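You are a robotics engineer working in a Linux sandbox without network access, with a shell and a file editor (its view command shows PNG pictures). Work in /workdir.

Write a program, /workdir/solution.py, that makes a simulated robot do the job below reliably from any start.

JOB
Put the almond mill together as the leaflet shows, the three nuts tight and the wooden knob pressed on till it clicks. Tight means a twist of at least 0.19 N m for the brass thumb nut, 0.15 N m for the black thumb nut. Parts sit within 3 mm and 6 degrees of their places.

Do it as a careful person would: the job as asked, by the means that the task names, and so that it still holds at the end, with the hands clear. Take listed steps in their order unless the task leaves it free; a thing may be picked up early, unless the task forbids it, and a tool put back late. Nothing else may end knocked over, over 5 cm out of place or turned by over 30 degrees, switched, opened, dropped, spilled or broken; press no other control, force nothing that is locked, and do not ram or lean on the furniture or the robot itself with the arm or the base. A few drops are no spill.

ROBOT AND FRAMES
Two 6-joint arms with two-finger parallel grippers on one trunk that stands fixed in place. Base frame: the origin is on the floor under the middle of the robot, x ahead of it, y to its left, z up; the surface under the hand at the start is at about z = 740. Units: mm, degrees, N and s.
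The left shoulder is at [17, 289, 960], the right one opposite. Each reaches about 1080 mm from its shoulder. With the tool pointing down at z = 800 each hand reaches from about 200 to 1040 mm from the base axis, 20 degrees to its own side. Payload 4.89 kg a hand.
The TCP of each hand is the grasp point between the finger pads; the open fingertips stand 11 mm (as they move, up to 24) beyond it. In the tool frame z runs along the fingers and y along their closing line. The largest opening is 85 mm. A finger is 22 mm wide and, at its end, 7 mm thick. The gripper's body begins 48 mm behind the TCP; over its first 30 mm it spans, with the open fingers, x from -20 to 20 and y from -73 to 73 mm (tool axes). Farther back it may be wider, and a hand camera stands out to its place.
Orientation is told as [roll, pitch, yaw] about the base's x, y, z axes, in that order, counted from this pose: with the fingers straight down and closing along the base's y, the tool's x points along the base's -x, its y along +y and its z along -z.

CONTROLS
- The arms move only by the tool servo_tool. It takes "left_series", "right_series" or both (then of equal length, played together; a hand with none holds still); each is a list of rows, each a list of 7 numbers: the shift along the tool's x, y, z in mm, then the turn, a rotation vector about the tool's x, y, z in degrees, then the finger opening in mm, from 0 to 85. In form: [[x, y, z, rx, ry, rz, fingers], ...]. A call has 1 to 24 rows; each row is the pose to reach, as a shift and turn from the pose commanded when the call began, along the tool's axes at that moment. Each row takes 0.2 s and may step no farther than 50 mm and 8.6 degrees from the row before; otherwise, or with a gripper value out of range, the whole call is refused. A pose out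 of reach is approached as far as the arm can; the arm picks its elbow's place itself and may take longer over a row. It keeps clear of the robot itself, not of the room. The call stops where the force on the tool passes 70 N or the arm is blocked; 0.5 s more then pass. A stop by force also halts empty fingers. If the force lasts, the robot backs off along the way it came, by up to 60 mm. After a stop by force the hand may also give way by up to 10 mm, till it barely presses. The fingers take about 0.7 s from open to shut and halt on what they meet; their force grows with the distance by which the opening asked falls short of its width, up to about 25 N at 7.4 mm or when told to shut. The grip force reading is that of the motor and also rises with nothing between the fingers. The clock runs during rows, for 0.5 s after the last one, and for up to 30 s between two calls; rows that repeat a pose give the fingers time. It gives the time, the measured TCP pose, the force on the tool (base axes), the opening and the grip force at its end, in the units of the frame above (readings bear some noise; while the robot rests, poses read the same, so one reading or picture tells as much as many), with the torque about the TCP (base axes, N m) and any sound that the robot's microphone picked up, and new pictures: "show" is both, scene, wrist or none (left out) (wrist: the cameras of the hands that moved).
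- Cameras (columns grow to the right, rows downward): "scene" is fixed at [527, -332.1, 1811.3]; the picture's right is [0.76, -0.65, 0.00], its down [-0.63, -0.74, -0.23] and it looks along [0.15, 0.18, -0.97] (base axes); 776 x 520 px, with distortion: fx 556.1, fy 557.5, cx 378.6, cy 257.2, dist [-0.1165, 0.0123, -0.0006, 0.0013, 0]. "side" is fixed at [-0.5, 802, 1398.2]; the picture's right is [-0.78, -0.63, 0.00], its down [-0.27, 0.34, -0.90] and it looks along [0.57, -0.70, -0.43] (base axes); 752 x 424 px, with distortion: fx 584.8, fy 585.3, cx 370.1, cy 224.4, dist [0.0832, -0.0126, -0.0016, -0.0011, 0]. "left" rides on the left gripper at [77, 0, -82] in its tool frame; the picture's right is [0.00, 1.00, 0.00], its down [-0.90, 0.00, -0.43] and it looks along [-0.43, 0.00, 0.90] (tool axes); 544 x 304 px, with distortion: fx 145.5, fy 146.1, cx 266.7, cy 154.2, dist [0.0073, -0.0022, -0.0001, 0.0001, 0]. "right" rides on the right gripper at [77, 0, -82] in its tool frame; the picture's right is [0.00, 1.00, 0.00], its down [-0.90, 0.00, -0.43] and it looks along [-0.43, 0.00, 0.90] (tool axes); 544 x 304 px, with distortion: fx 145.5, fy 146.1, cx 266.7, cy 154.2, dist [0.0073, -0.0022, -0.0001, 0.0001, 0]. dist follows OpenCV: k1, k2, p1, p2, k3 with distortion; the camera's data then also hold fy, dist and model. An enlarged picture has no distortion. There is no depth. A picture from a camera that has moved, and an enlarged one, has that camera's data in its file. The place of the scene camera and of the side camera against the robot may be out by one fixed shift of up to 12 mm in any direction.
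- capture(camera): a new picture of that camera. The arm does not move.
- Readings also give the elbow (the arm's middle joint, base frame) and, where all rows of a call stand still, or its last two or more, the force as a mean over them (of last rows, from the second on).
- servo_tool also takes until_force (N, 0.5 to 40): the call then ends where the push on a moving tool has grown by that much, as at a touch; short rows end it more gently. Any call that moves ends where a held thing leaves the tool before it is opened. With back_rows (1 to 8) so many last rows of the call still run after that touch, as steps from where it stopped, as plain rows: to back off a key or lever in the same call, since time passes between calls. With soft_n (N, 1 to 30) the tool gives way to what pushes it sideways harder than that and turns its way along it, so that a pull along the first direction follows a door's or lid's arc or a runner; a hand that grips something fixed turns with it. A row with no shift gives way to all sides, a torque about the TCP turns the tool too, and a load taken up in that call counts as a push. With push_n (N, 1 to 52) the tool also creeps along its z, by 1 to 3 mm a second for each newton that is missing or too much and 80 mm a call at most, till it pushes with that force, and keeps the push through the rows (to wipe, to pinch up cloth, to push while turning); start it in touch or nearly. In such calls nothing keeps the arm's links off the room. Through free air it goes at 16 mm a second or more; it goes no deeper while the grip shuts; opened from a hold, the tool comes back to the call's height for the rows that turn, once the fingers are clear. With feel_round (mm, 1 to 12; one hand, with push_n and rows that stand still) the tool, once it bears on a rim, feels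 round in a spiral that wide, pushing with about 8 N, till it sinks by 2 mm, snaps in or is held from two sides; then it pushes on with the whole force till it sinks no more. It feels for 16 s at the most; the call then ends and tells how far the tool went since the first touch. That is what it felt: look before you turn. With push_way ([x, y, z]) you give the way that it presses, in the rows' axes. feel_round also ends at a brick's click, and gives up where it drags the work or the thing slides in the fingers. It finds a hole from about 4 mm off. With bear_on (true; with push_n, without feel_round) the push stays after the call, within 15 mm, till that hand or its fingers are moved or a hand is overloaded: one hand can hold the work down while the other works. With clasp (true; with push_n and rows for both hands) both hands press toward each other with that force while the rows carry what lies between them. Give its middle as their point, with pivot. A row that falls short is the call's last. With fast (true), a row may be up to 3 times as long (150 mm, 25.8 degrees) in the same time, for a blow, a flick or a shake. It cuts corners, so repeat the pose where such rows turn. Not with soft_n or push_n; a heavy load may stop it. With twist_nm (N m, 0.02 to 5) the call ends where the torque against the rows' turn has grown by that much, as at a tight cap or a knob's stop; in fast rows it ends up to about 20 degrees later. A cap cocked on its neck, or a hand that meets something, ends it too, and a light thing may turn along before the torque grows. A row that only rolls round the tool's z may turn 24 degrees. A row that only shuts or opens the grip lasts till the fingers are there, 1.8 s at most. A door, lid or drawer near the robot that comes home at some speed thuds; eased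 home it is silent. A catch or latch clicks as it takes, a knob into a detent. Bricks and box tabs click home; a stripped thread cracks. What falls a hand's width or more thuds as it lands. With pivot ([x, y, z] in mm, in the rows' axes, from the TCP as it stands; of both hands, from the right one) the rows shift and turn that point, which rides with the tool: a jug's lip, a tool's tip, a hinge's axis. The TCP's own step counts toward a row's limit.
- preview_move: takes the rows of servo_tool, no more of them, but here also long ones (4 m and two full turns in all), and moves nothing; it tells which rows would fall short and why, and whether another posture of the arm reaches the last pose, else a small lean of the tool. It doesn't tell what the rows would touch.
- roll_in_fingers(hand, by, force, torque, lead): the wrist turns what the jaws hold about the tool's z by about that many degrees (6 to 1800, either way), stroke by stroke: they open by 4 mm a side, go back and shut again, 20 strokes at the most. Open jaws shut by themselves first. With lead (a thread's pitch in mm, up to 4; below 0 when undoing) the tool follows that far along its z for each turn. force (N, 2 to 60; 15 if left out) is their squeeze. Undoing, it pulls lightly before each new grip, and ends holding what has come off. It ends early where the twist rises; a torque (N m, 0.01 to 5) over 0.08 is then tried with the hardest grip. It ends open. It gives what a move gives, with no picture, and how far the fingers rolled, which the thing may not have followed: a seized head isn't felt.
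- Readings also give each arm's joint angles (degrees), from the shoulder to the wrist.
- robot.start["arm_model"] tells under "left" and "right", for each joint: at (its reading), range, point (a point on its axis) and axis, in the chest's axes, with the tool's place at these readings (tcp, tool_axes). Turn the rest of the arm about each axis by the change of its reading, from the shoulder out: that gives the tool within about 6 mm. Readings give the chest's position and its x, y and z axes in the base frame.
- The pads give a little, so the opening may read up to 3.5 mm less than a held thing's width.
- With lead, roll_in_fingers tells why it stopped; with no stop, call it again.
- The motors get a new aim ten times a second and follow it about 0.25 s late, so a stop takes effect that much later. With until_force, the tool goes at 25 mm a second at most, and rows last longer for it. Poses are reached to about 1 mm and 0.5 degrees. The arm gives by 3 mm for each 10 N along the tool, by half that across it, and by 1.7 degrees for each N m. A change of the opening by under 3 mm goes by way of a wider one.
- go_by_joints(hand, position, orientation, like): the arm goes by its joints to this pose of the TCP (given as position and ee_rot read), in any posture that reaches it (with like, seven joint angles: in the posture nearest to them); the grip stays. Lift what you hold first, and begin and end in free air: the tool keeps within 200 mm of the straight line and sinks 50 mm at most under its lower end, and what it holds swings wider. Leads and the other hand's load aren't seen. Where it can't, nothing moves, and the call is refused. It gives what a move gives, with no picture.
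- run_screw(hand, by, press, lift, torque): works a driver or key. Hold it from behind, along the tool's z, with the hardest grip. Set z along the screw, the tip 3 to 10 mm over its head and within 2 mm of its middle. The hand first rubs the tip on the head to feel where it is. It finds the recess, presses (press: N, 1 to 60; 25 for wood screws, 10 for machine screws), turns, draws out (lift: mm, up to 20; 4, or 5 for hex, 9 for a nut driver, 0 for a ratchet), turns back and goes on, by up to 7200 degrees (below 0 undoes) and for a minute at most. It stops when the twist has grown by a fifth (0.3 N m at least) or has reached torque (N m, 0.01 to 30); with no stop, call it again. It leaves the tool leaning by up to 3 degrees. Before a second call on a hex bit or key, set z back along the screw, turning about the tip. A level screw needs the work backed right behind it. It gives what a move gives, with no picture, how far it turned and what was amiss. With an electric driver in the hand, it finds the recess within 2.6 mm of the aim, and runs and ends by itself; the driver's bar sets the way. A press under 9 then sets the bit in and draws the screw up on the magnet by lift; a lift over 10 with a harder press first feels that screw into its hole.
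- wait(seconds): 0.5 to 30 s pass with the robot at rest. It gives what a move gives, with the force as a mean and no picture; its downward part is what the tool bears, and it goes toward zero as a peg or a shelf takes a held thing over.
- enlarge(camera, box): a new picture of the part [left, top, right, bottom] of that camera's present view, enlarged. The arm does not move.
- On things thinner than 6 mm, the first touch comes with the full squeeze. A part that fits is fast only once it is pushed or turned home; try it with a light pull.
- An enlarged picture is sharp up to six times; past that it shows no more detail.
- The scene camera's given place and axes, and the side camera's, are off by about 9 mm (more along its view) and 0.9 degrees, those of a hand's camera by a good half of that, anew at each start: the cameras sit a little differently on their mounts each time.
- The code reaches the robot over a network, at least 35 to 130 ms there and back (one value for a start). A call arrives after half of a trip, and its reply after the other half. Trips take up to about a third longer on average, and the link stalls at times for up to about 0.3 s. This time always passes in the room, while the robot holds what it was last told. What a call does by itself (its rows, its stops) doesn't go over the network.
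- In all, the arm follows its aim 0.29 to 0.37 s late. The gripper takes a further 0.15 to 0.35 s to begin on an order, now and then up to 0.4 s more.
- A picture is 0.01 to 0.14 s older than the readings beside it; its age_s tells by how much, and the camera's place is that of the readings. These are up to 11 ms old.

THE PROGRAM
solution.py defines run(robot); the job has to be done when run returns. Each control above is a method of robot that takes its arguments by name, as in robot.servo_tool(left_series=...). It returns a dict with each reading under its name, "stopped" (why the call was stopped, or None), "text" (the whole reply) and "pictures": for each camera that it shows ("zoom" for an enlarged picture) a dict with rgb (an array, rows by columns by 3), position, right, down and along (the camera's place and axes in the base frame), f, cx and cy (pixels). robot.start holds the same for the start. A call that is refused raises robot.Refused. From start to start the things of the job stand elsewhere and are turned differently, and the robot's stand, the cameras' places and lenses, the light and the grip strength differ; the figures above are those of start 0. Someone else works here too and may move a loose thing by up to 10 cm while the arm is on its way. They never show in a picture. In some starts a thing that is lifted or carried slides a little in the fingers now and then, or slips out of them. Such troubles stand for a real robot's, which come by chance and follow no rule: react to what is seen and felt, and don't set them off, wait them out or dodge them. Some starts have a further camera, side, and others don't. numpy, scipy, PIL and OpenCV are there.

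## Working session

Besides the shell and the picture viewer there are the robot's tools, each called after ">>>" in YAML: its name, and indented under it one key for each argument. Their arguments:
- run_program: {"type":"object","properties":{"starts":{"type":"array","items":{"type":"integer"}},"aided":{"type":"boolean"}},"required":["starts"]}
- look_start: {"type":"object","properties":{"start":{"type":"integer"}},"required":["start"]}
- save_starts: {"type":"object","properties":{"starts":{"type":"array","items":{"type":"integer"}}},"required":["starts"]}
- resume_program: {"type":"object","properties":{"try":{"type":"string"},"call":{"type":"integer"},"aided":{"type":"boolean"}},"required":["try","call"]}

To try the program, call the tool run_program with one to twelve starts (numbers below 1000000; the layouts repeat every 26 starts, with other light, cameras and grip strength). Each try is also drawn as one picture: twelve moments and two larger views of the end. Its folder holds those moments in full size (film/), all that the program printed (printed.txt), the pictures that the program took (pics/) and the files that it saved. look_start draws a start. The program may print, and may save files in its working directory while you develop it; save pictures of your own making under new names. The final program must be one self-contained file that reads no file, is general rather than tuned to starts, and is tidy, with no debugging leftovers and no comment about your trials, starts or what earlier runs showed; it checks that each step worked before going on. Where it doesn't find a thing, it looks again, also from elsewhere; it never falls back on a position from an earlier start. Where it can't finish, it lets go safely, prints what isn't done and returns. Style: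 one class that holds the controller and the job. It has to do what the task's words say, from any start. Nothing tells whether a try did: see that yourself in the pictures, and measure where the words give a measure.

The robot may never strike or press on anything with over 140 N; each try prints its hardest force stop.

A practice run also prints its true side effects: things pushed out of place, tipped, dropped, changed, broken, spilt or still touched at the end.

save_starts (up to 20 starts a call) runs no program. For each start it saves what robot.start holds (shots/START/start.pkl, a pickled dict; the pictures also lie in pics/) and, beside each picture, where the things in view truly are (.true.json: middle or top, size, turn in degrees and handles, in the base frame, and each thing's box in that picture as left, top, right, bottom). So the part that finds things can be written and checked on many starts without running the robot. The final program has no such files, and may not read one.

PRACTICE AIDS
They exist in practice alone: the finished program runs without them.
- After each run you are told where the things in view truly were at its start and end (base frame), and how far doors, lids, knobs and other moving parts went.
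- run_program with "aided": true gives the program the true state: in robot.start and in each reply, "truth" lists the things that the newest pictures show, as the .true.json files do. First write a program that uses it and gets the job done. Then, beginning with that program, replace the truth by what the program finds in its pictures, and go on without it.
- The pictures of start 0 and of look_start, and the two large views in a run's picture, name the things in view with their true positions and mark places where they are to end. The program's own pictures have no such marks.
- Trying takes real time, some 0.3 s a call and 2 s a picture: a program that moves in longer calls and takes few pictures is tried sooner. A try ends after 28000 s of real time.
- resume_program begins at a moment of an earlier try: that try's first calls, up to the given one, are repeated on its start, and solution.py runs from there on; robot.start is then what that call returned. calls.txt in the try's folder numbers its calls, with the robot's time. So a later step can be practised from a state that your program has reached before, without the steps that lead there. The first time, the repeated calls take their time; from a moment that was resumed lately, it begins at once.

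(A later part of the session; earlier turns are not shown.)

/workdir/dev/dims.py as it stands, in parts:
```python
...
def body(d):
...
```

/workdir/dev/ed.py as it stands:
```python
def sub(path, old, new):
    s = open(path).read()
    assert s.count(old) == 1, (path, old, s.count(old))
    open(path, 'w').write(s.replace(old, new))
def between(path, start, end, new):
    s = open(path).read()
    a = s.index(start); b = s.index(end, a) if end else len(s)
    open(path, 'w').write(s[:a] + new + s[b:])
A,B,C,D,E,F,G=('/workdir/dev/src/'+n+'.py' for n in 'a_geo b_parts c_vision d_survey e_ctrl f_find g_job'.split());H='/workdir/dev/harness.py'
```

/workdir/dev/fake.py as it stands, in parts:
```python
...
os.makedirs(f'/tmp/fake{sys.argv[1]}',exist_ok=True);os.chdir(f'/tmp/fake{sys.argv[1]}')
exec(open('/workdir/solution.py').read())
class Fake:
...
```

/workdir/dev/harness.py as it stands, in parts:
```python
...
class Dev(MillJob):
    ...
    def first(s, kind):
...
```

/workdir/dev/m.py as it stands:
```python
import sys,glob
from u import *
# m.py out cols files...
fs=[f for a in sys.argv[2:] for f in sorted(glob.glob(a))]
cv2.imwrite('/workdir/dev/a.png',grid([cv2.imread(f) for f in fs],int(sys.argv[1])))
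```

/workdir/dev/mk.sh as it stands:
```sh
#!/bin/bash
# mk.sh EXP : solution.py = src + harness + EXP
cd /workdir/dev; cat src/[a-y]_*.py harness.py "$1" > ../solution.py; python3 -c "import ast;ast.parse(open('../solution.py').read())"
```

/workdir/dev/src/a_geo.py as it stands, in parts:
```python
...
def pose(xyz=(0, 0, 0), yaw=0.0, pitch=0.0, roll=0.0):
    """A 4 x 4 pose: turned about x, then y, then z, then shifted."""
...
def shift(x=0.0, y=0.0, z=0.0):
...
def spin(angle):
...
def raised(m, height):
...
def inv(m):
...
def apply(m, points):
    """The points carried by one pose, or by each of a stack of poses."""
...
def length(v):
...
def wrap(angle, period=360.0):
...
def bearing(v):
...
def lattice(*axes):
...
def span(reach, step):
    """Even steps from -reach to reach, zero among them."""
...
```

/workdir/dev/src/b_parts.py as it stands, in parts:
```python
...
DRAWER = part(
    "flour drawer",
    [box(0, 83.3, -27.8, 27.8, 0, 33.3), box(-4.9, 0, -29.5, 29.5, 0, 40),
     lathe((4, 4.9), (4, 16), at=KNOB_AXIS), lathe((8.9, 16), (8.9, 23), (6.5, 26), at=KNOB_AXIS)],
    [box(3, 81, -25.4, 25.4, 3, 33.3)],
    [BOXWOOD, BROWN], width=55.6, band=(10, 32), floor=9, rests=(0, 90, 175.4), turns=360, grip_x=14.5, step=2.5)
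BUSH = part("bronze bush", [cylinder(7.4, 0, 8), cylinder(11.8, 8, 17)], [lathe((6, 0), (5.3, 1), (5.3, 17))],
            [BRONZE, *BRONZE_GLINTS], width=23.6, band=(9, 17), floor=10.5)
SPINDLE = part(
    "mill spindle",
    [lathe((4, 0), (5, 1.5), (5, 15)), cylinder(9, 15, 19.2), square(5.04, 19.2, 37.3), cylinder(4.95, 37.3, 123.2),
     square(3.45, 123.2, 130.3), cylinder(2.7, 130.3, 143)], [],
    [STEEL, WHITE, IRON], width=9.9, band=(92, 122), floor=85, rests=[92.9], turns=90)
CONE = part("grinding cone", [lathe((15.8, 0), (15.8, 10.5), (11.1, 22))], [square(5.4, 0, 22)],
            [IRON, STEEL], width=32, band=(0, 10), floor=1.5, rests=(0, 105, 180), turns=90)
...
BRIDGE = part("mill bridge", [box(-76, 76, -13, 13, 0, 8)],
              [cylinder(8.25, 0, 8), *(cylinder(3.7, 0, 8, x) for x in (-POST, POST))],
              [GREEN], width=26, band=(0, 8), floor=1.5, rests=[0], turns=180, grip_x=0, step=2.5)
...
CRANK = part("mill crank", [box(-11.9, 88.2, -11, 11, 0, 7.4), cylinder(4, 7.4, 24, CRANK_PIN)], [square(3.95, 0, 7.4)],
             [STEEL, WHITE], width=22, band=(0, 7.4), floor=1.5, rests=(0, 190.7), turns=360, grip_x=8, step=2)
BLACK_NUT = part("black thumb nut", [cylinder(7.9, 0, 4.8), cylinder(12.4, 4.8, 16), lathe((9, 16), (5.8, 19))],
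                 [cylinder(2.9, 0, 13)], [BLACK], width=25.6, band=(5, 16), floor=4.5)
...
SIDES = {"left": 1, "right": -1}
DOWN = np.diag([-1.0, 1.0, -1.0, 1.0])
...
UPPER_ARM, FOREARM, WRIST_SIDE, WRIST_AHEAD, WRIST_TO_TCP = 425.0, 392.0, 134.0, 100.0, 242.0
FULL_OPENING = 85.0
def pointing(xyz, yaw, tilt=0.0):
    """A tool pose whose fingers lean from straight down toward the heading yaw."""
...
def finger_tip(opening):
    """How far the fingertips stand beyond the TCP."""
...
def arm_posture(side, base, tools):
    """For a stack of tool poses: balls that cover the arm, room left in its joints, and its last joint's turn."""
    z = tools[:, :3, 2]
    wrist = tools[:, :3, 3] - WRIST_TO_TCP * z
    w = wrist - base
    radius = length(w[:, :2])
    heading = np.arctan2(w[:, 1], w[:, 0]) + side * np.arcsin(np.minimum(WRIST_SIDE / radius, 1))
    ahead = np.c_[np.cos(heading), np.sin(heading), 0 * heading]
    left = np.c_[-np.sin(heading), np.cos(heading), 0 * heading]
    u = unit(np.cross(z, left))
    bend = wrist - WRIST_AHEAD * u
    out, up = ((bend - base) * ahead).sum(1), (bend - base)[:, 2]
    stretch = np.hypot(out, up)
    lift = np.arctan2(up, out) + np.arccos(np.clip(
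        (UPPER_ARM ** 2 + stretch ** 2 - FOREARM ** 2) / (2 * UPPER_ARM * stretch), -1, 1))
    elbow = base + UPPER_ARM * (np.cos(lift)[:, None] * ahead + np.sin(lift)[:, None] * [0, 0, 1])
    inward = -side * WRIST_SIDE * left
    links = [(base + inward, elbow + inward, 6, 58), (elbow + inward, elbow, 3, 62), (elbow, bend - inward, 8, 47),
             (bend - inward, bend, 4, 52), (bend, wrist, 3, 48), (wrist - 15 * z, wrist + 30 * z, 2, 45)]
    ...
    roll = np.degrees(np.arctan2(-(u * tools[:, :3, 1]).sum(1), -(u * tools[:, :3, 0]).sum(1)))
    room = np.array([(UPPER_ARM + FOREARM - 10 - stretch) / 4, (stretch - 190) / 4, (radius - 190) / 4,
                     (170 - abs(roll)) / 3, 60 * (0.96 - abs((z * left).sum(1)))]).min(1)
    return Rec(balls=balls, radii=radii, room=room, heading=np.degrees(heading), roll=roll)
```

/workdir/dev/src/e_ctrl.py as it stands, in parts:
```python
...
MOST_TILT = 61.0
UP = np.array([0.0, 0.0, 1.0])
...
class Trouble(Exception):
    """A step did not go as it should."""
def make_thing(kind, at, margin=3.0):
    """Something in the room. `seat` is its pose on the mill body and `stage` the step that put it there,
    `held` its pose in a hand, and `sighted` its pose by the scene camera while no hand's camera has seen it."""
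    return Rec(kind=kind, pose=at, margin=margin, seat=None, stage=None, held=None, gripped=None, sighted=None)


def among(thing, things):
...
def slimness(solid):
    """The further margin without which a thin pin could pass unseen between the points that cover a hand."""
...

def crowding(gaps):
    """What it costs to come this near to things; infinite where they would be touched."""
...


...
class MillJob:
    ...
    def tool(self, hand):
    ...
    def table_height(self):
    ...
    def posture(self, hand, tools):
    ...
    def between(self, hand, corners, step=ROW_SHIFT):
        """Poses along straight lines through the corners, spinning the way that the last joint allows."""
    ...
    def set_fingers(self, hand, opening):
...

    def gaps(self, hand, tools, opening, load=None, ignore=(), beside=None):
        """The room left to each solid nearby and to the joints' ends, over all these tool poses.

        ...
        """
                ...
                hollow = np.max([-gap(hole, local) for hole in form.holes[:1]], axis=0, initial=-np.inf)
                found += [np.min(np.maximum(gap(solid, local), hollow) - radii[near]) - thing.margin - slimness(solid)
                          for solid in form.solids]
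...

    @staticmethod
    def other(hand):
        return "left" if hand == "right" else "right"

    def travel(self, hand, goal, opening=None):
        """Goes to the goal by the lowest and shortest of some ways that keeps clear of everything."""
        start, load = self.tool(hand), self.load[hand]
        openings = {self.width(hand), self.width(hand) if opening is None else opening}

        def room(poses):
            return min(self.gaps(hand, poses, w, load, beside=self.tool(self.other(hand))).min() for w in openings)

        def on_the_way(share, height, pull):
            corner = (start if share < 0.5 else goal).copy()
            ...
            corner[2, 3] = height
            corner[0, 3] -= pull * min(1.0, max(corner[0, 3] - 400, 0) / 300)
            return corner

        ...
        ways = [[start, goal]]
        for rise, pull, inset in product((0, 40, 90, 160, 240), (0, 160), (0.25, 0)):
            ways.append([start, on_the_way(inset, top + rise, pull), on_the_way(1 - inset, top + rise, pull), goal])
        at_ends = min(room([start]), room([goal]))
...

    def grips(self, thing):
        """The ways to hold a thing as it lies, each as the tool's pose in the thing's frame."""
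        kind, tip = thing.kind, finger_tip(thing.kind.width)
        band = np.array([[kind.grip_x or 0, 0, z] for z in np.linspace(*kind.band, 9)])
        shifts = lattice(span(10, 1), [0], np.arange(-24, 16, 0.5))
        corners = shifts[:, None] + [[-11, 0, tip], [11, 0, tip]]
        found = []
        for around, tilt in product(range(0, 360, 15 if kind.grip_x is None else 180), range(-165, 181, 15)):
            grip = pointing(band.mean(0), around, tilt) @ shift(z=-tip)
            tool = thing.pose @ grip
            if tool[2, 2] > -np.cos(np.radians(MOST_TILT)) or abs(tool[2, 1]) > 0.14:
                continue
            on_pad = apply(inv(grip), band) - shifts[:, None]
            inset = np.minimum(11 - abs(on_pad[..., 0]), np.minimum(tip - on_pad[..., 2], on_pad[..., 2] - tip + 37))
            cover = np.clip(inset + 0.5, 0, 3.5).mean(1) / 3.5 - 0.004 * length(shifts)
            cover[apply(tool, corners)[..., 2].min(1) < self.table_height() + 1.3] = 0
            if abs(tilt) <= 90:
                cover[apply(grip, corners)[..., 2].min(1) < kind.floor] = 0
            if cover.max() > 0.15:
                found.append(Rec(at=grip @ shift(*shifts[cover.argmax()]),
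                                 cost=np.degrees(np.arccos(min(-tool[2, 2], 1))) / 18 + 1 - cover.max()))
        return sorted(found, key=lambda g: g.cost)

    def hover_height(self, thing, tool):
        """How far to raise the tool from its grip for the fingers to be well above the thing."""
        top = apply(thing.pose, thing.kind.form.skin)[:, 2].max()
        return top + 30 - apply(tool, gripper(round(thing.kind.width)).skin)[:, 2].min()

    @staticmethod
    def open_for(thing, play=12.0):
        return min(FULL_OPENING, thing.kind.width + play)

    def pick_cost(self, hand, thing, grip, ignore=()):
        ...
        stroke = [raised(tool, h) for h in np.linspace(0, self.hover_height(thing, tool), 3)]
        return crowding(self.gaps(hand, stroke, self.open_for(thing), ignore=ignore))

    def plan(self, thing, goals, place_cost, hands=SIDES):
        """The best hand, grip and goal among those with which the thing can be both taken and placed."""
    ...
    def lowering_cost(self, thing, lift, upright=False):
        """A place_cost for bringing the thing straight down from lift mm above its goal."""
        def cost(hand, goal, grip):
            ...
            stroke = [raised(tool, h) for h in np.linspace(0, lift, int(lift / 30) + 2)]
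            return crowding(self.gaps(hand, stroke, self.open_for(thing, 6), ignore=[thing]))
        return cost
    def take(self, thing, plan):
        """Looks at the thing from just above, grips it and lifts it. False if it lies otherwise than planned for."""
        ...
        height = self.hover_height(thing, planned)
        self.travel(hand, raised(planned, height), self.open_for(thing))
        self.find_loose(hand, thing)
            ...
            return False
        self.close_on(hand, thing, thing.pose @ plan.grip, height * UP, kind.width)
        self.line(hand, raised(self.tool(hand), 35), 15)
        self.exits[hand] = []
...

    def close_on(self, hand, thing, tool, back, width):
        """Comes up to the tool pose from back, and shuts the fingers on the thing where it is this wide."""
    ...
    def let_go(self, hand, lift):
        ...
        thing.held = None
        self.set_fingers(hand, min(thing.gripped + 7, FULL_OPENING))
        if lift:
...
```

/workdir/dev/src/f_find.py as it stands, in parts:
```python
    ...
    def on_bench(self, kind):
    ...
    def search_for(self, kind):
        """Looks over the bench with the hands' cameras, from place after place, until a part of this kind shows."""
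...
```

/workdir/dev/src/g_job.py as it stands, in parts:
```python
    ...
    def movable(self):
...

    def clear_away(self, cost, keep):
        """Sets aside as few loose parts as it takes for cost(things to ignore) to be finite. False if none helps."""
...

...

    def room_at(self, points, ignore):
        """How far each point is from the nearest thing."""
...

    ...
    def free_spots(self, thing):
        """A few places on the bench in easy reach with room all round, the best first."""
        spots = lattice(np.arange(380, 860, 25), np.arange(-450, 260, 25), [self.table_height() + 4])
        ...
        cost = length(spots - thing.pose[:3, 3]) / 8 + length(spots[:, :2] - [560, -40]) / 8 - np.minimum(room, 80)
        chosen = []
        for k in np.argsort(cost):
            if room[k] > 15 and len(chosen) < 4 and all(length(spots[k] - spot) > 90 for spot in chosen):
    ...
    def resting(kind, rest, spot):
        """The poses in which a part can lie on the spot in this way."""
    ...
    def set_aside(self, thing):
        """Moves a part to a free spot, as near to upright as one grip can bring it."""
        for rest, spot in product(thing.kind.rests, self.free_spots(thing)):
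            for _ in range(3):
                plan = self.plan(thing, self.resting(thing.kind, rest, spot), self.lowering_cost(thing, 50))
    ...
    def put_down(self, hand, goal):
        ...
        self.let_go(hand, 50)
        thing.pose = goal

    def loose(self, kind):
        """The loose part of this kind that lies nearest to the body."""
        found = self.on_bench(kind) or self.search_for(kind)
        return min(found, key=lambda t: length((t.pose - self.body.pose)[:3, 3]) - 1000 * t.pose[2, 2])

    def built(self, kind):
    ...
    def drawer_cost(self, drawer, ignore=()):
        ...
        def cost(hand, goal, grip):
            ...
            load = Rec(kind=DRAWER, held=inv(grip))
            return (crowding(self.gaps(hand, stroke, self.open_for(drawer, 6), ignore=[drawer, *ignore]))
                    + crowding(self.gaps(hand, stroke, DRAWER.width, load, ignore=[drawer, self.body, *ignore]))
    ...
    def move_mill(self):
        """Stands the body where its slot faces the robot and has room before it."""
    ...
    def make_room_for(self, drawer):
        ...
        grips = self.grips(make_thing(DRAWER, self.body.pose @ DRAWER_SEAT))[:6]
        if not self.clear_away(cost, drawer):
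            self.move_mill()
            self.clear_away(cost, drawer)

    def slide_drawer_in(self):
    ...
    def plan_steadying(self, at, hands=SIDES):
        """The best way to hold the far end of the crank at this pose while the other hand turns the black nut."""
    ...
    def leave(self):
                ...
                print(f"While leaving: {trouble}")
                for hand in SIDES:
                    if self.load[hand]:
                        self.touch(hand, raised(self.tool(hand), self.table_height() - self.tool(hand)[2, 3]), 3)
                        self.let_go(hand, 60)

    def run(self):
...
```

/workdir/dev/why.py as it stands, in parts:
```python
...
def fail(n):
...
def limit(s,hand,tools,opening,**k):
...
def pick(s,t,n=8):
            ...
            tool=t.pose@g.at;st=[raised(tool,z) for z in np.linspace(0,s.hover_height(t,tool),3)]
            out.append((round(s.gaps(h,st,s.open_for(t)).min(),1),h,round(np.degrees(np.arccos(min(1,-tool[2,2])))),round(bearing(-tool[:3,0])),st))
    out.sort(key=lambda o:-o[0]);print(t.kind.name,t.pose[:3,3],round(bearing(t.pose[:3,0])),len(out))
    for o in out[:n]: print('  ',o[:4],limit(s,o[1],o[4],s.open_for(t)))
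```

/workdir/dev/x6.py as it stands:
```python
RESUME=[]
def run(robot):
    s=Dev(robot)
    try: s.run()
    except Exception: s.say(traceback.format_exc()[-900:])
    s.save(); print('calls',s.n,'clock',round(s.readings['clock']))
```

```bash
cd /workdir/dev; python3 - <<'E'
from ed import *
sub('why.py',"out.append((round(s.gaps(h,st,s.open_for(t)).min(),1),h,","out.append((round(s.gaps(h,st,s.open_for(t)).min()-(s.posture(h,st).room.min()<0)*20,1),h,")
E
cat > e6.py <<'E'
exec(open('/workdir/dev/why.py').read())
for n,k in((7,CRANK),(14,BUSH),(16,BUSH),(15,BRIDGE),(13,CONE)):
    s=fail(n);print('==',n,'body',s.body.pose[:3,3],round(bearing(s.body.pose[:3,0])),'leaflet',s.room[0].pose[:3,3],round(bearing(s.room[0].pose[:3,0])),'walls',[t.pose[:2,3] for t in s.room[1:]])
    for t in s.on_bench(k): pick(s,t,3)
s=fail(13);print(s.tool('left')[:3,3],s.tool('right')[:3,3])
s=fail(3);t=s.loose(BLACK_NUT);pick(s,t,3);st=s.plan_steadying(s.built(CRANK).pose);print(st.hand,st.cost,s.body.pose[:3,3],s.room[0].pose[:3,3])
for h in SIDES: print(h,[limit(s,h,[pointing(apply(s.body.pose,[0,0,180.4+4.5+finger_tip(25.6)+z]),y) for z in(0,37)],32,ignore=[t]) for y in(0,90,-90)])
E
OMP_NUM_THREADS=1 python3 e6.py; python3 m.py 2 ../shots/14/pics/000_scene.png ../shots/16/pics/000_scene.png ../shots/7/pics/000_scene.png ../shots/15/pics/000_scene.png
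```

```text
== 7 body [ 755. -120.  740.] -90 leaflet [ 924.43 -140.18  740.  ] 2 walls [array([1148.6 ,   29.04]), array([  -8.82, -640.04])]
mill crank [ 685.54 -522.1   740.  ] 4 36
   (np.float64(-20.2), 'right', 60, -176) ('reach', np.float64(-0.2))
   (np.float64(-28.2), 'right', 30, 4) ('fixture3', np.float64(-28.2))
   (np.float64(-28.2), 'right', 30, -176) ('fixture3', np.float64(-28.2))
== 14 body [ 728. -162.  740.] -30 leaflet [ 884.4  -181.82  740.  ] -1 walls [array([1093.44,  -17.71]), array([  31.93, -693.88])]
bronze bush [716.54 155.65 740.  ] 0 432
   (np.float64(3.6), 'left', 0, 0) ('bronze bush', np.float64(3.6))
   (np.float64(3.6), 'right', 0, 0) ('bronze bush', np.float64(3.6))
   (np.float64(3.6), 'left', 0, 15) ('bronze bush', np.float64(3.6))
bronze bush [848.94   7.92 740.  ] 0 432
   (np.float64(-3.8), 'left', 0, 0) ('mill spindle', np.float64(-3.8))
   (np.float64(-3.8), 'right', 0, 0) ('mill spindle', np.float64(-3.8))
   (np.float64(-4.1), 'left', 0, 15) ('parts block', np.float64(-4.1))
== 16 body [758. -56. 740.] -90 leaflet [861.92 -15.12 740.  ] 2 walls [array([1093.26,  -11.86]), array([  10.57, -598.31])]
bronze bush [776.6 269.9 740. ] 0 432
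   (np.float64(3.6), 'left', 0, 30) ('bronze bush', np.float64(3.6))
   (np.float64(3.6), 'left', 0, 45) ('bronze bush', np.float64(3.6))
   (np.float64(3.6), 'left', 0, 60) ('bronze bush', np.float64(3.6))
bronze bush [782.5  71.3 740. ] 0 432
   (np.float64(-2.5), 'left', 0, -15) ('mill body', np.float64(-2.5))
   (np.float64(-2.5), 'right', 0, -15) ('mill body', np.float64(-2.5))
   (np.float64(-3.7), 'left', 15, 150) ('parts block', np.float64(-3.7))
== 15 body [ 747. -155.  740.] -90 leaflet [ 933.45 -177.42  740.  ] 2 walls [array([1145.66,  -16.72]), array([  19.43, -699.65])]
mill bridge [ 970.83 -526.82  740.  ] 26 36
   (np.float64(-21.2), 'right', 0, 26) ('reach', np.float64(-1.2))
   (np.float64(-21.2), 'right', 0, -154) ('reach', np.float64(-1.2))
   (np.float64(-28.2), 'right', 15, 26) ('fixture3', np.float64(-28.2))
== 13 body [ 691. -156.  740.] -99 leaflet [ 883.18 -184.48  740.  ] 1 walls [array([1090.7 ,   34.51]), array([   1.81, -695.04])]
grinding cone [ 531.4 -175.5  740. ] 5 432
   (np.float64(3.2), 'left', 0, -145) ('black thumb nut', np.float64(3.2))
   (np.float64(3.2), 'right', 0, -145) ('black thumb nut', np.float64(3.2))
   (np.float64(3.2), 'left', 0, -70) ('black thumb nut', np.float64(3.2))
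[ 691.  -156.   955.8] [ 270. -290. 1060.]
black thumb nut [ 705. -275.  740.] 0 432
   (np.float64(4.0), 'right', 0, 0) ('black thumb nut', np.float64(4.0))
   (np.float64(4.0), 'right', 0, 15) ('black thumb nut', np.float64(4.0))
   (np.float64(4.0), 'right', 0, 30) ('black thumb nut', np.float64(4.0))
right 2.2218855838148492 [707. -77. 740.] [865.36 -60.22 740.  ]
left [('mill crank', np.float64(4.0)), ('mill crank', np.float64(4.0)), ('mill crank', np.float64(4.0))]
right [('mill crank', np.float64(4.0)), ('mill crank', np.float64(4.0)), ('mill crank', np.float64(4.0))]
```

View /workdir/dev/a.png

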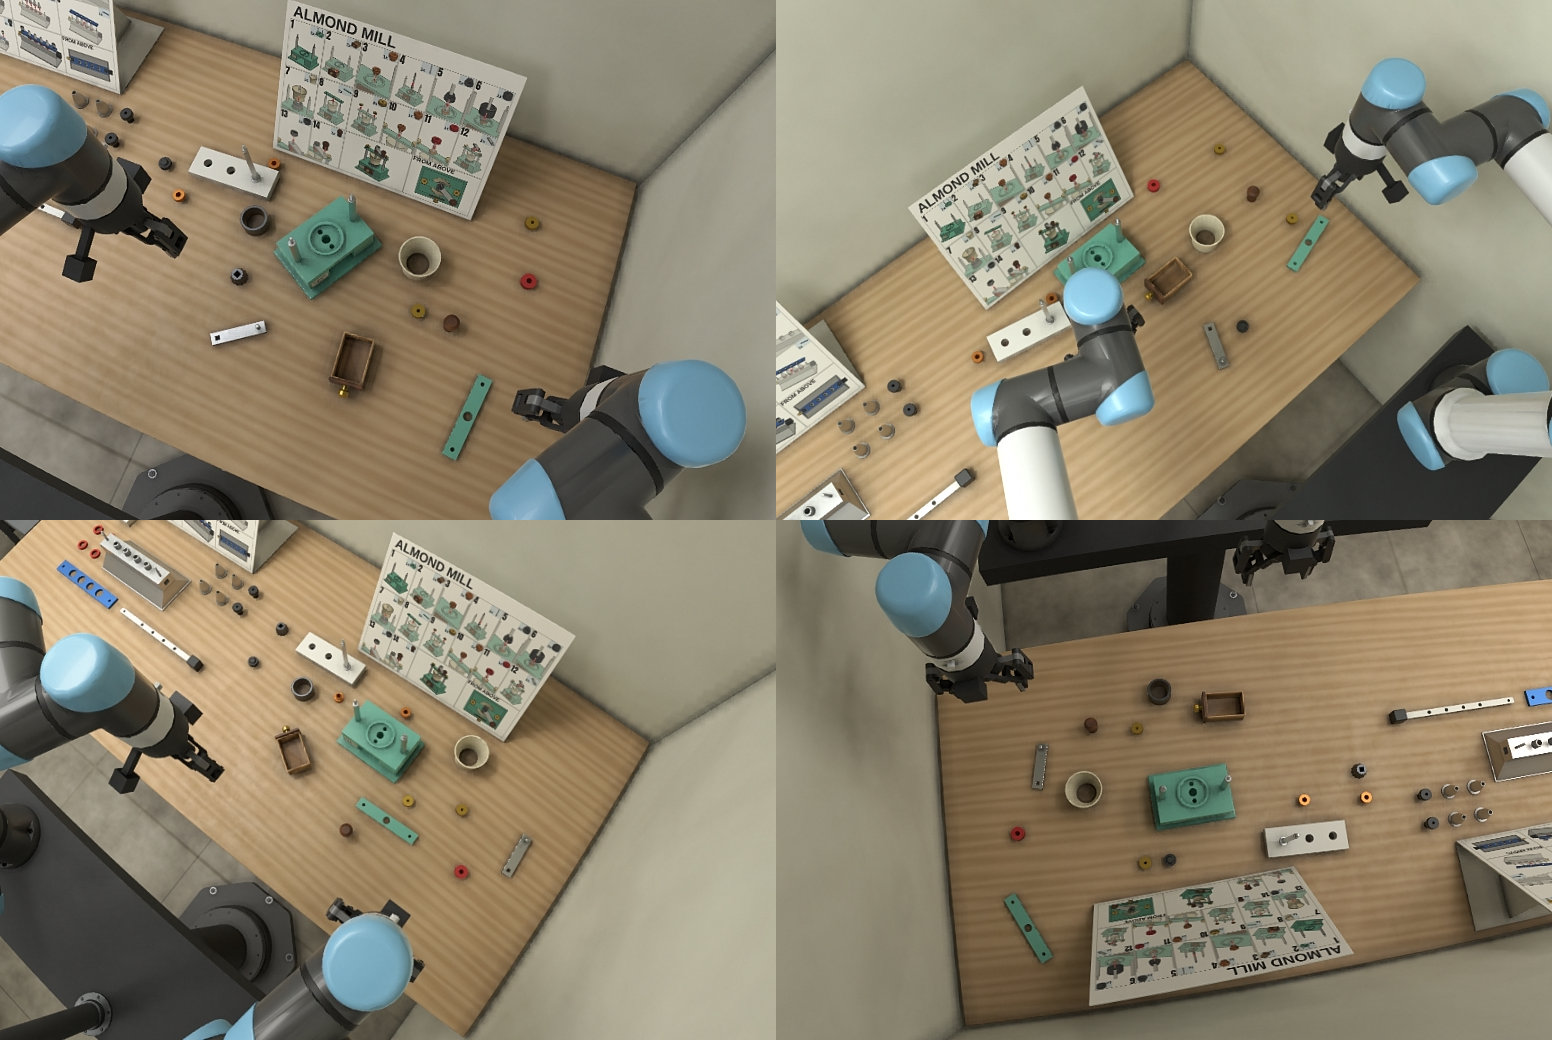

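```bash
cd /workdir/dev; cat > e6.py <<'E'
exec(open('/workdir/dev/why.py').read())
s=fail(3);t=s.loose(BLACK_NUT);h='left'
c=Counter()
for g in s.grips(t)[:24]:
    tool=t.pose@g.at;st=[raised(tool,z) for z in np.linspace(0,s.hover_height(t,tool),3)];c[limit(s,h,st,s.open_for(t))]+=1
print(c, s.free_spots(t))
s=fail(13);t=s.loose(CONE)
seat=s.built(SPINDLE).seat@shift(z=19.2);goals=[s.body.pose@seat@spin(a) for a in range(0,360,90)]
p=s.plan(t,goals,s.lowering_cost(t,149));print(p and p.hand)
if p is None:
  for rest, spot in product(t.kind.rests, s.free_spots(t)):
    p=s.plan(t,s.resting(t.kind,rest,spot),s.lowering_cost(t,50))
    if p: break
tool=t.pose@p.grip;goal=raised(tool,s.hover_height(t,tool));h=p.hand;a=s.tool(h)
print(h,a[:3,3],a[:3,2],goal[:3,3],goal[:3,2],s.posture(h,[a,goal]).roll,s.posture(h,[a,goal]).room)
for rise in (0,90):
    c1=a.copy();c2=goal.copy();c1[2,3]=c2[2,3]=a[2,3]+rise
    print([limit(s,h,[q],44,beside=s.tool(s.other(h))) for q in s.between(h,[a,c1,c2,goal],30)][::2])
E
OMP_NUM_THREADS=1 python3 e6.py | sed 's/np.float64//g'
```

```text
Counter({('reach', (-9.3)): 24}) [array([ 705., -275.,  740.]), array([ 605., -250.,  740.]), array([ 505., -225.,  740.]), array([ 655., -350.,  740.])]
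left
left [ 691.  -156.   955.8] [ 0.  0. -1.] [ 524.01 -180.67  816.58] [ 0.58  0.41 -0.71] [79.37 90.18] [  6.54 117.27 145.06  26.61  15.17]
[('black thumb nut', (6.5)), ('black thumb nut', (16.4)), ('black thumb nut', (24.3)), ('black thumb nut', (17.5)), ('black thumb nut', (-15.3)), ('black thumb nut', (-9.6)), ('black thumb nut', (15.2))]
[('black thumb nut', (4.8)), ('black thumb nut', (0.8)), ('black thumb nut', (3.7)), ('black thumb nut', (12.7)), ('black thumb nut', (19.8)), ('black thumb nut', (-11.8)), ('black thumb nut', (-11.8)), ('black thumb nut', (-15.3)), ('black thumb nut', (-11.2)), ('black thumb nut', (15.2))]
```

```bash
cd /workdir/dev; cat > /tmp/p2.py <<'E'
import sys; sys.path.insert(0,'/workdir/dev')
from ed import *
sub(E,'''    `held` its pose in a hand, and `sighted` its pose by the scene camera while no hand's camera has seen it."""
    return Rec(kind=kind, pose=at, margin=margin, seat=None, stage=None, held=None, gripped=None, sighted=None)''',
'''    `held` its pose in a hand, and `sighted` its pose by the scene camera while no hand's camera has seen it.
    It is `cramped` if only a makeshift grip can get it away from where it lies."""
    return Rec(kind=kind, pose=at, margin=margin, seat=None, stage=None, held=None, gripped=None, sighted=None,
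               cramped=False)''')
sub(E,"ignore=(), beside=None):","ignore=(), beside=None, care=1.0):")
sub(E,"- radii[near]) - thing.margin - slimness(solid)","- radii[near]) - care * thing.margin - slimness(solid)")
sub(E,'''            corner[0, 3] -= pull * min(1.0, max(corner[0, 3] - 400, 0) / 300)
''','''            corner[:2, 3] += np.multiply(pull, [np.clip((corner[0, 3] - 400) / 300, pull[0] > 0, 1), SIDES[hand]])
''')
sub(E,'''        for rise, pull, inset in product((0, 40, 90, 160, 240), (0, 160), (0.25, 0)):
''','''        detours = product([(50, 90), (-100, 130), (0, 200)], (0, 90, 200), [0])
        for pull, rise, inset in [*sorted(product([(0, 0), (-160, 0)], (0, 40, 90, 160, 240), (0.25, 0)),
                                          key=lambda way: way[1]), *detours]:
''')
between(E,"    def grips(self, thing):","    def hover_height",'''    def grips(self, thing):
        """The ways to hold a thing as it lies, each as the tool's pose in the thing's frame."""
        kind, tip, long = thing.kind, finger_tip(thing.kind.width), thing.kind.grip_x is not None
        places, leans = [kind.grip_x or 0], [0]
        if thing.cramped and long:
            places += list(kind.form.middle[0] + span(0.15, 0.075) * (kind.form.hi - kind.form.lo)[0])
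            leans = span(7.5, 3.75)
        shifts = lattice(span(10, 1), [0], np.arange(-24, 16, 0.5))
        corners = shifts[:, None] + lattice([-11, 11], span(self.open_for(thing) / 2 + 7.5, 60), [tip])
        found = []
        for x, lean, around, tilt in product(places, leans, range(0, 360, 180 if long else 15), range(-165, 181, 15)):
            band = np.array([[x, 0, z] for z in np.linspace(*kind.band, 9)])
            grip = pointing(band.mean(0), around, tilt) @ pose(roll=lean) @ shift(z=-tip)
            tool = thing.pose @ grip
            if tool[2, 2] > -np.cos(np.radians(MOST_TILT)) or abs(tool[2, 1]) > 0.14:
                continue
            on_pad = apply(inv(grip), band) - shifts[:, None] + [0, 0, kind.width / 2 * np.radians(abs(lean))]
            inset = np.minimum(11 - abs(on_pad[..., 0]), np.minimum(tip - on_pad[..., 2], on_pad[..., 2] - tip + 37))
            cover = np.clip(inset + 0.5, 0, 3.5).mean(1) / 3.5 - 0.004 * length(shifts)
            cover[apply(tool, corners)[..., 2].min(1) < self.table_height() + 1.3] = 0
            if abs(tilt) <= 90 and not lean:
                cover[apply(grip, corners)[..., 2].min(1) < kind.floor] = 0
            if cover.max() > 0.15:
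                slant = np.degrees(np.arccos(min(-tool[2, 2], 1)))
                off_middle = abs(x - kind.form.middle[0]) / 30 * thing.cramped
                found.append(Rec(at=grip @ shift(*shifts[cover.argmax()]),
                                 cost=slant / 18 + 1 - cover.max() + abs(lean) / 4 + off_middle))
        return sorted(found, key=lambda g: g.cost)

''')
sub(E,"return min(FULL_OPENING, thing.kind.width + play)","return min(FULL_OPENING, thing.kind.width + (min(play, 5) if thing.cramped else play))")
sub(E,'''        return crowding(self.gaps(hand, stroke, self.open_for(thing), ignore=ignore))
''','''        return crowding(self.gaps(hand, stroke, self.open_for(thing), ignore=ignore, care=0.4 if thing.cramped else 1))

    def picking(self, thing, ignore=()):
        """The cost of some way to take the thing, infinite if there is none."""
        costs = (self.pick_cost(hand, thing, grip.at, ignore) for grip, hand in product(self.grips(thing), SIDES))
        return next((cost for cost in costs if cost < np.inf), np.inf)
''')
between(G,"    def clear_away(self, cost, keep):","    def room_at",'''    def blockers(self, cost, keep):
        """As few loose parts as must go for cost(things to ignore) to be finite. None if that would not help."""
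        blockers = [t for t in self.movable() if t is not keep]
        if cost(blockers) == np.inf:
            return None
        for thing in sorted(blockers, key=lambda t: -t.kind.form.radius):
            rest = [t for t in blockers if t is not thing]
            blockers = rest if cost(rest) < np.inf else blockers
        return blockers

    def free_up(self, thing):
        """Sets aside the parts that keep the fingers from the thing or, if there are none, the thing itself."""
        blockers = self.blockers(partial(self.picking, thing), thing)
        if blockers is None:
            thing.cramped = True
            blockers = self.blockers(partial(self.picking, thing), thing)
        for other in blockers or ():
            self.set_aside(other)
        if thing.cramped or not blockers:
            self.set_aside(thing)

    def fetch(self, thing, goals, place_cost, hands=SIDES):
        """Takes the thing in a grip that suits one of the goals, making room or setting it down elsewhere if need be."""
        for _ in range(6):
            plan = self.plan(thing, goals, place_cost, hands)
            if plan is None:
                self.free_up(thing)
            elif self.take(thing, plan):
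                return plan
        raise Trouble(f"no way to take the {thing.kind.name}")

''')
sub(G,'''        """A few places on the bench in easy reach with room all round, the best first."""''','''        """A few places on the bench with room all round, best in the reach of both hands, the best first."""''')
sub(G,'''        chosen = []
        for k in np.argsort(cost):''','''        for hand in SIDES:
            cost += 60 * (self.posture(hand, [shift(*spot + 70 * UP) @ DOWN for spot in spots]).reach < 3)
        cost += 100 * (length(spots - thing.pose[:3, 3]) < 40)
        chosen = []
        for k in np.argsort(cost):''')
sub(B,'''    room = np.array([(UPPER_ARM + FOREARM - 10 - stretch) / 4, (stretch - 190) / 4, (radius - 190) / 4,
                     (170 - abs(roll)) / 3, 60 * (0.96 - abs((z * left).sum(1)))]).min(1)
    return Rec(balls=balls, radii=radii, room=room, heading''','''    reach = (UPPER_ARM + FOREARM - 10 - stretch) / 4
    room = np.array([reach, (stretch - 190) / 4, (radius - 190) / 4,
                     (170 - abs(roll)) / 3, 60 * (0.96 - abs((z * left).sum(1)))]).min(1)
    return Rec(balls=balls, radii=radii, room=room, reach=reach, heading''')
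sub(G,'''as one grip can bring it."""
''','''as one grip can bring it."""
        thing.cramped = thing.cramped or self.picking(thing) == np.inf
''')
sub(G,'''        thing.pose = goal

''','''        thing.pose, thing.cramped = goal, False

''')
sub(G,'''        """The loose part of this kind that lies nearest to the body."""
        found = self.on_bench(kind) or self.search_for(kind)
        return min(found, key=lambda t: length((t.pose - self.body.pose)[:3, 3]) - 1000 * t.pose[2, 2])''',
'''        """The loose part of this kind that is easiest to bring to the body."""
        found = self.on_bench(kind) or self.search_for(kind)
        return min(found, key=lambda t: (len(found) > 1 and self.picking(t) == np.inf,
                                         length((t.pose - self.body.pose)[:3, 3]) - 1000 * t.pose[2, 2]))''')
sub(G,'''        if not self.clear_away(cost, drawer):
            self.move_mill()
            self.clear_away(cost, drawer)
''','''        if self.blockers(cost, drawer) is None:
            self.move_mill()
        for thing in self.blockers(cost, drawer) or ():
            self.set_aside(thing)
''')
E
python3 /tmp/p2.py && ./mk.sh x6.py; export OMP_NUM_THREADS=1; (python3 fake.py 3 7 13 > /tmp/fa.txt 2>&1 &  python3 fake.py 14 15 16 > /tmp/fb.txt 2>&1; wait); cat /tmp/fa.txt /tmp/fb.txt | grep -v "^survey\|^calls" | cut -c1-250
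```

```text
== 3
The mill is put together.
31s draw:r0 draw:r15 bush:r0 spin:l0 cone:l0 cone:l45 ring:l45 hopp:r30 brid:r0 nut:r0 nut:r0 bush:l0 coll:r0 cran:r0 nut:r0 nut:l0 cran:r67 knob:r0 [2, 2, 1, 1, 0, 2, 1, 0, 1, 2, 1, 2, 0, 1]
== 7
Trouble with the crank: no way to move the mill crank
  at 239 fit_crank/lower_onto/bring/fetch/free_up/set_aside
43s draw:l0 draw:l15 bush:r0 spin:l15 cone:l45 ring:l45 hopp:r30 brid:r0 nut:r0 nut:r0 bush:r60 bush:r30 coll:r0 [1, 2, 2, 2, 1, 3, 3, 1, 2, 1, 3]
== 13
The mill is put together.
29s draw:l0 draw:l15 bush:l0 spin:l0 cone:l45 ring:l60 hopp:r30 brid:r15 nut:r0 nut:r15 nut:l0 bush:l0 coll:r0 cran:r0 nut:r0 nut:l0 cran:r67 knob:r0 [2, 0, 2, 1, 1, 2, 1, 1, 2, 3, 1, 0, 0, 0]
== 14
The mill is put together.
20s draw:r0 draw:r15 bush:r0 spin:r0 cone:l45 ring:r60 hopp:r30 brid:r0 nut:r0 nut:r0 bush:r0 coll:r15 cran:r0 nut:l0 nut:r0 cran:l67 knob:r0 [3, 6, 2, 2, 0, 1, 2, 1, 2, 1, 1, 1, 2, 1]
== 15
The mill is put together.
25s draw:l0 draw:l15 bush:r0 spin:l15 cone:l45 ring:l45 hopp:r30 brid:r4 brid:r0 nut:r0 nut:l0 bush:l15 coll:r0 cran:r0 nut:r0 cran:l67 knob:r0 [3, 6, 1, 4, 2, 5, 7, 2, 1, 2, 3, 3, 1, 2]
== 16
The mill is put together.
34s body:l0 draw:r45 draw:r0 draw:r15 bush:l0 spin:l0 cone:l45 ring:l45 hopp:r30 brid:r15 nut:r15 nut:r0 nut:r15 nut:l0 bush:l30 coll:r0 cran:r0 nut:l0 cran:r67 knob:r15 [1, 4, 1, 2, 1, 2, 4, 3, 1, 2, 2, 3, 2, 1]
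```

```bash
cd /workdir/dev; cat > e6.py <<'E'
exec(open('/workdir/dev/why.py').read())
s=fail(7);t=s.loose(CRANK);print(t.cramped,s.base)
out=[]
for g in s.grips(t):
    h='right';tool=t.pose@g.at;st=[raised(tool,z) for z in np.linspace(0,s.hover_height(t,tool),3)]
    out.append((round(s.gaps(h,st,s.open_for(t),care=.4).min()-20*(s.posture(h,st).room.min()<0),1),tool[:3,2].round(2).tolist(),g.at[:3,3].round(),round(g.cost,1)))
out.sort(key=lambda o:-o[0]);print(len(out));[print(o) for o in out[:8]]
a=s.posture('right',[t.pose@s.grips(t)[0].at]);print((a.balls[0,:,1]-a.radii).round())
print(s.room[2].pose, s.room[2].sighted[:2,3])
E
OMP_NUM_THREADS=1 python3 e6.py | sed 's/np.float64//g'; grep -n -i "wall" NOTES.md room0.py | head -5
```

```text
True {'left': array([ 60.1, 420.2, 959.9]), 'right': array([  60.1, -419.8,  959.9])}
324
((-8.2), [0.26, -0.05, -0.96], array([10.,  2., 29.]), (3.5))
((-8.2), [0.26, -0.05, -0.96], array([10.,  2., 29.]), (3.5))
((-8.5), [0.0, -0.07, -1.0], array([ 8.,  2., 27.]), (2.8))
((-8.5), [0.0, -0.07, -1.0], array([ 8.,  2., 27.]), (2.8))
((-8.6), [0.5, -0.03, -0.86], array([ 5.,  2., 29.]), (4.4))
((-8.6), [0.5, -0.03, -0.86], array([ 5.,  2., 29.]), (4.4))
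((-8.7), [0.0, -0.07, -1.0], array([23.,  2., 27.]), (2.3))
((-8.7), [0.0, -0.07, -1.0], array([23.,  2., 27.]), (2.3))
[-352. -371. -390. -409. -428. -447. -451. -514. -577. -562. -576. -589. -603. -617. -631. -644. -658. -663. -621. -579. -537. -533. -550. -568. -565. -565.]
[[  -0.01    1.      0.     -8.82]
 [  -1.     -0.01    0.   -640.04]
 [   0.      0.      1.    740.  ]
 [   0.      0.      0.      1.  ]] [  -5.84 -669.56]
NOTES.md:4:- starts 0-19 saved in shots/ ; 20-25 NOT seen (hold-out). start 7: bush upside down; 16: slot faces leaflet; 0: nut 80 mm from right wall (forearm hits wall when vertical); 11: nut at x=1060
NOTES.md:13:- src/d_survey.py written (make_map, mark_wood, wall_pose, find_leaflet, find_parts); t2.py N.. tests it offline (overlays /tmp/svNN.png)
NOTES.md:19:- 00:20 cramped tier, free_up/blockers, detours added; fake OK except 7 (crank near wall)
```

```bash
cd /workdir/dev; cat > /tmp/p3.py <<'E'
import sys; sys.path.insert(0,'/workdir/dev')
from ed import *
between(E,"    def grips(self, thing):","    def hover_height",'''    def grips(self, thing):
        """The ways to hold a thing as it lies, each as the tool's pose in the thing's frame."""
        kind, tip, long = thing.kind, finger_tip(thing.kind.width), thing.kind.grip_x is not None
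        places, arounds = [kind.grip_x or 0], range(0, 360, 180 if long else 15)
        if thing.cramped and long:
            places += list(kind.form.middle[0] + span(0.15, 0.075) * (kind.form.hi - kind.form.lo)[0])
            arounds = lattice(arounds, span(30 * (kind.width < 40), 15)).sum(1)
        shifts = lattice(span(10, 1), [0], np.arange(-24, 16, 0.5))
        corners = shifts[:, None] + [[-11, 0, tip], [11, 0, tip]]
        found = []
        for x, around, tilt in product(places, arounds, range(-165, 181, 15)):
            band = np.array([[x, 0, z] for z in np.linspace(*kind.band, 9)])
            grip = pointing(band.mean(0), around, tilt) @ shift(z=-tip)
            tool = thing.pose @ grip
            if tool[2, 2] > -np.cos(np.radians(MOST_TILT)) or abs(tool[2, 1]) > 0.14:
                continue
            on_pad = apply(inv(grip), band) - shifts[:, None]
            inset = np.minimum(11 - abs(on_pad[..., 0]), np.minimum(tip - on_pad[..., 2], on_pad[..., 2] - tip + 37))
            cover = np.clip(inset + 0.5, 0, 3.5).mean(1) / 3.5 - 0.004 * length(shifts)
            cover[apply(tool, corners)[..., 2].min(1) < self.table_height() + 1.3] = 0
            if abs(tilt) <= 90:
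                cover[apply(grip, corners)[..., 2].min(1) < kind.floor] = 0
            if cover.max() > 0.15:
                makeshift = thing.cramped * (abs(x - kind.form.middle[0]) / 30 + abs(skew_of(kind, grip)) / 10)
                found.append(Rec(at=grip @ shift(*shifts[cover.argmax()]),
                                 cost=np.degrees(np.arccos(min(-tool[2, 2], 1))) / 18 + 1 - cover.max() + makeshift))
        return sorted(found, key=lambda g: g.cost)

''')
between(E,"    @staticmethod\n    def open_for","    def picking",'''    @staticmethod
    def open_for(thing, grip):
        """The opening with which the fingers come down round the thing."""
        return min(FULL_OPENING, thing.kind.width + (5 if thing.cramped else 12) + 0.9 * abs(skew_of(thing.kind, grip)))

    def pick_cost(self, hand, thing, grip, ignore=()):
        tool = thing.pose @ grip
        if self.posture(hand, [tool]).room.min() < 0:
            return np.inf
        stroke = [raised(tool, h) for h in np.linspace(0, self.hover_height(thing, tool), 3)]
        return crowding(self.gaps(hand, stroke, self.open_for(thing, grip), ignore=ignore, care=0.4 if thing.cramped else 1))

''')
sub(E,"self.open_for(thing, 6), ignore=[thing]","release_opening(thing.kind.width), ignore=[thing]")
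sub(G,"self.open_for(drawer, 6)","release_opening(DRAWER.width)")
sub(E,"self.set_fingers(hand, min(thing.gripped + 7, FULL_OPENING))","self.set_fingers(hand, release_opening(thing.gripped))")
sub(E,"self.travel(hand, raised(planned, height), self.open_for(thing))","self.travel(hand, raised(planned, height), self.open_for(thing, plan.grip))")
sub(E,'''        self.close_on(hand, thing, thing.pose @ plan.grip, height * UP, kind.width)
''','''        tool, pivot = thing.pose @ plan.grip, shift(apply(plan.grip, [0, 0, finger_tip(kind.width)])[0])
        thing.pose = thing.pose @ pivot @ spin(skew_of(kind, plan.grip)) @ inv(pivot)
        self.close_on(hand, thing, tool, height * UP, kind.width)
''')
sub(E,'''def crowding(gaps):''','''def skew_of(kind, grip):
    """By how much the pads turn a long part as they shut on it in this grip."""
    return 0.0 if kind.grip_x is None else wrap(bearing(grip[:3, 1]) - 90, 180)


def release_opening(width):
    return min(FULL_OPENING, width + 6.5)


def crowding(gaps):''')
sub('/workdir/dev/why.py',"s.open_for(t)).min()","s.open_for(t,g.at)).min()")
sub('/workdir/dev/why.py',"o[4],s.open_for(t))","o[4],s.open_for(t,np.eye(4)))")
E
python3 /tmp/p3.py && ./mk.sh x6.py; grep -n "open_for" src/*.py | cut -c1-120; export OMP_NUM_THREADS=1; (python3 fake.py 7 > /tmp/fa.txt 2>&1 &  python3 fake.py 15 > /tmp/fb.txt 2>&1; wait); cat /tmp/fa.txt /tmp/fb.txt | grep -v "^survey\|^calls" | cut -c1-250
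```

```text
src/e_ctrl.py:383:    def open_for(thing, grip):
src/e_ctrl.py:392:        return crowding(self.gaps(hand, stroke, self.open_for(thing, grip), ignore=ignore, care=0.4 if
src/e_ctrl.py:435:        self.travel(hand, raised(planned, height), self.open_for(thing, plan.grip))
== 7
The mill is put together.
37s draw:l0 draw:l15 bush:r0 spin:l15 cone:l45 ring:l45 hopp:r30 brid:r0 nut:r0 nut:r0 bush:r60 bush:r30 coll:r0 cran:r30 cran:r0 nut:l0 nut:r0 cran:l67 knob:r0 [1, 2, 2, 2, 1, 3, 3, 1, 2, 1, 3, 2, 0, 2]
== 15
The mill is put together.
29s draw:l0 draw:l15 bush:r0 spin:l15 cone:l45 ring:l45 hopp:r30 brid:r15 brid:r0 nut:r0 nut:l0 bush:l15 coll:r0 cran:r0 nut:r0 cran:l67 knob:r0 [3, 6, 1, 4, 2, 5, 7, 2, 1, 2, 3, 3, 1, 2]
```

```bash
cd /workdir/dev; cp -r src src_v2; cp ../solution.py /tmp/sol_fake.py; sed -i "s#exec(open('/workdir/solution.py').read())#exec(open(os.environ.get('SOL','/workdir/solution.py')).read())#" fake.py; (SOL=/tmp/sol_fake.py OMP_NUM_THREADS=1 nohup nice python3 fake.py 0 1 2 4 5 6 8 9 10 11 12 17 18 19 > /tmp/fa.txt 2>&1 &)
```

```text
(no output)
```

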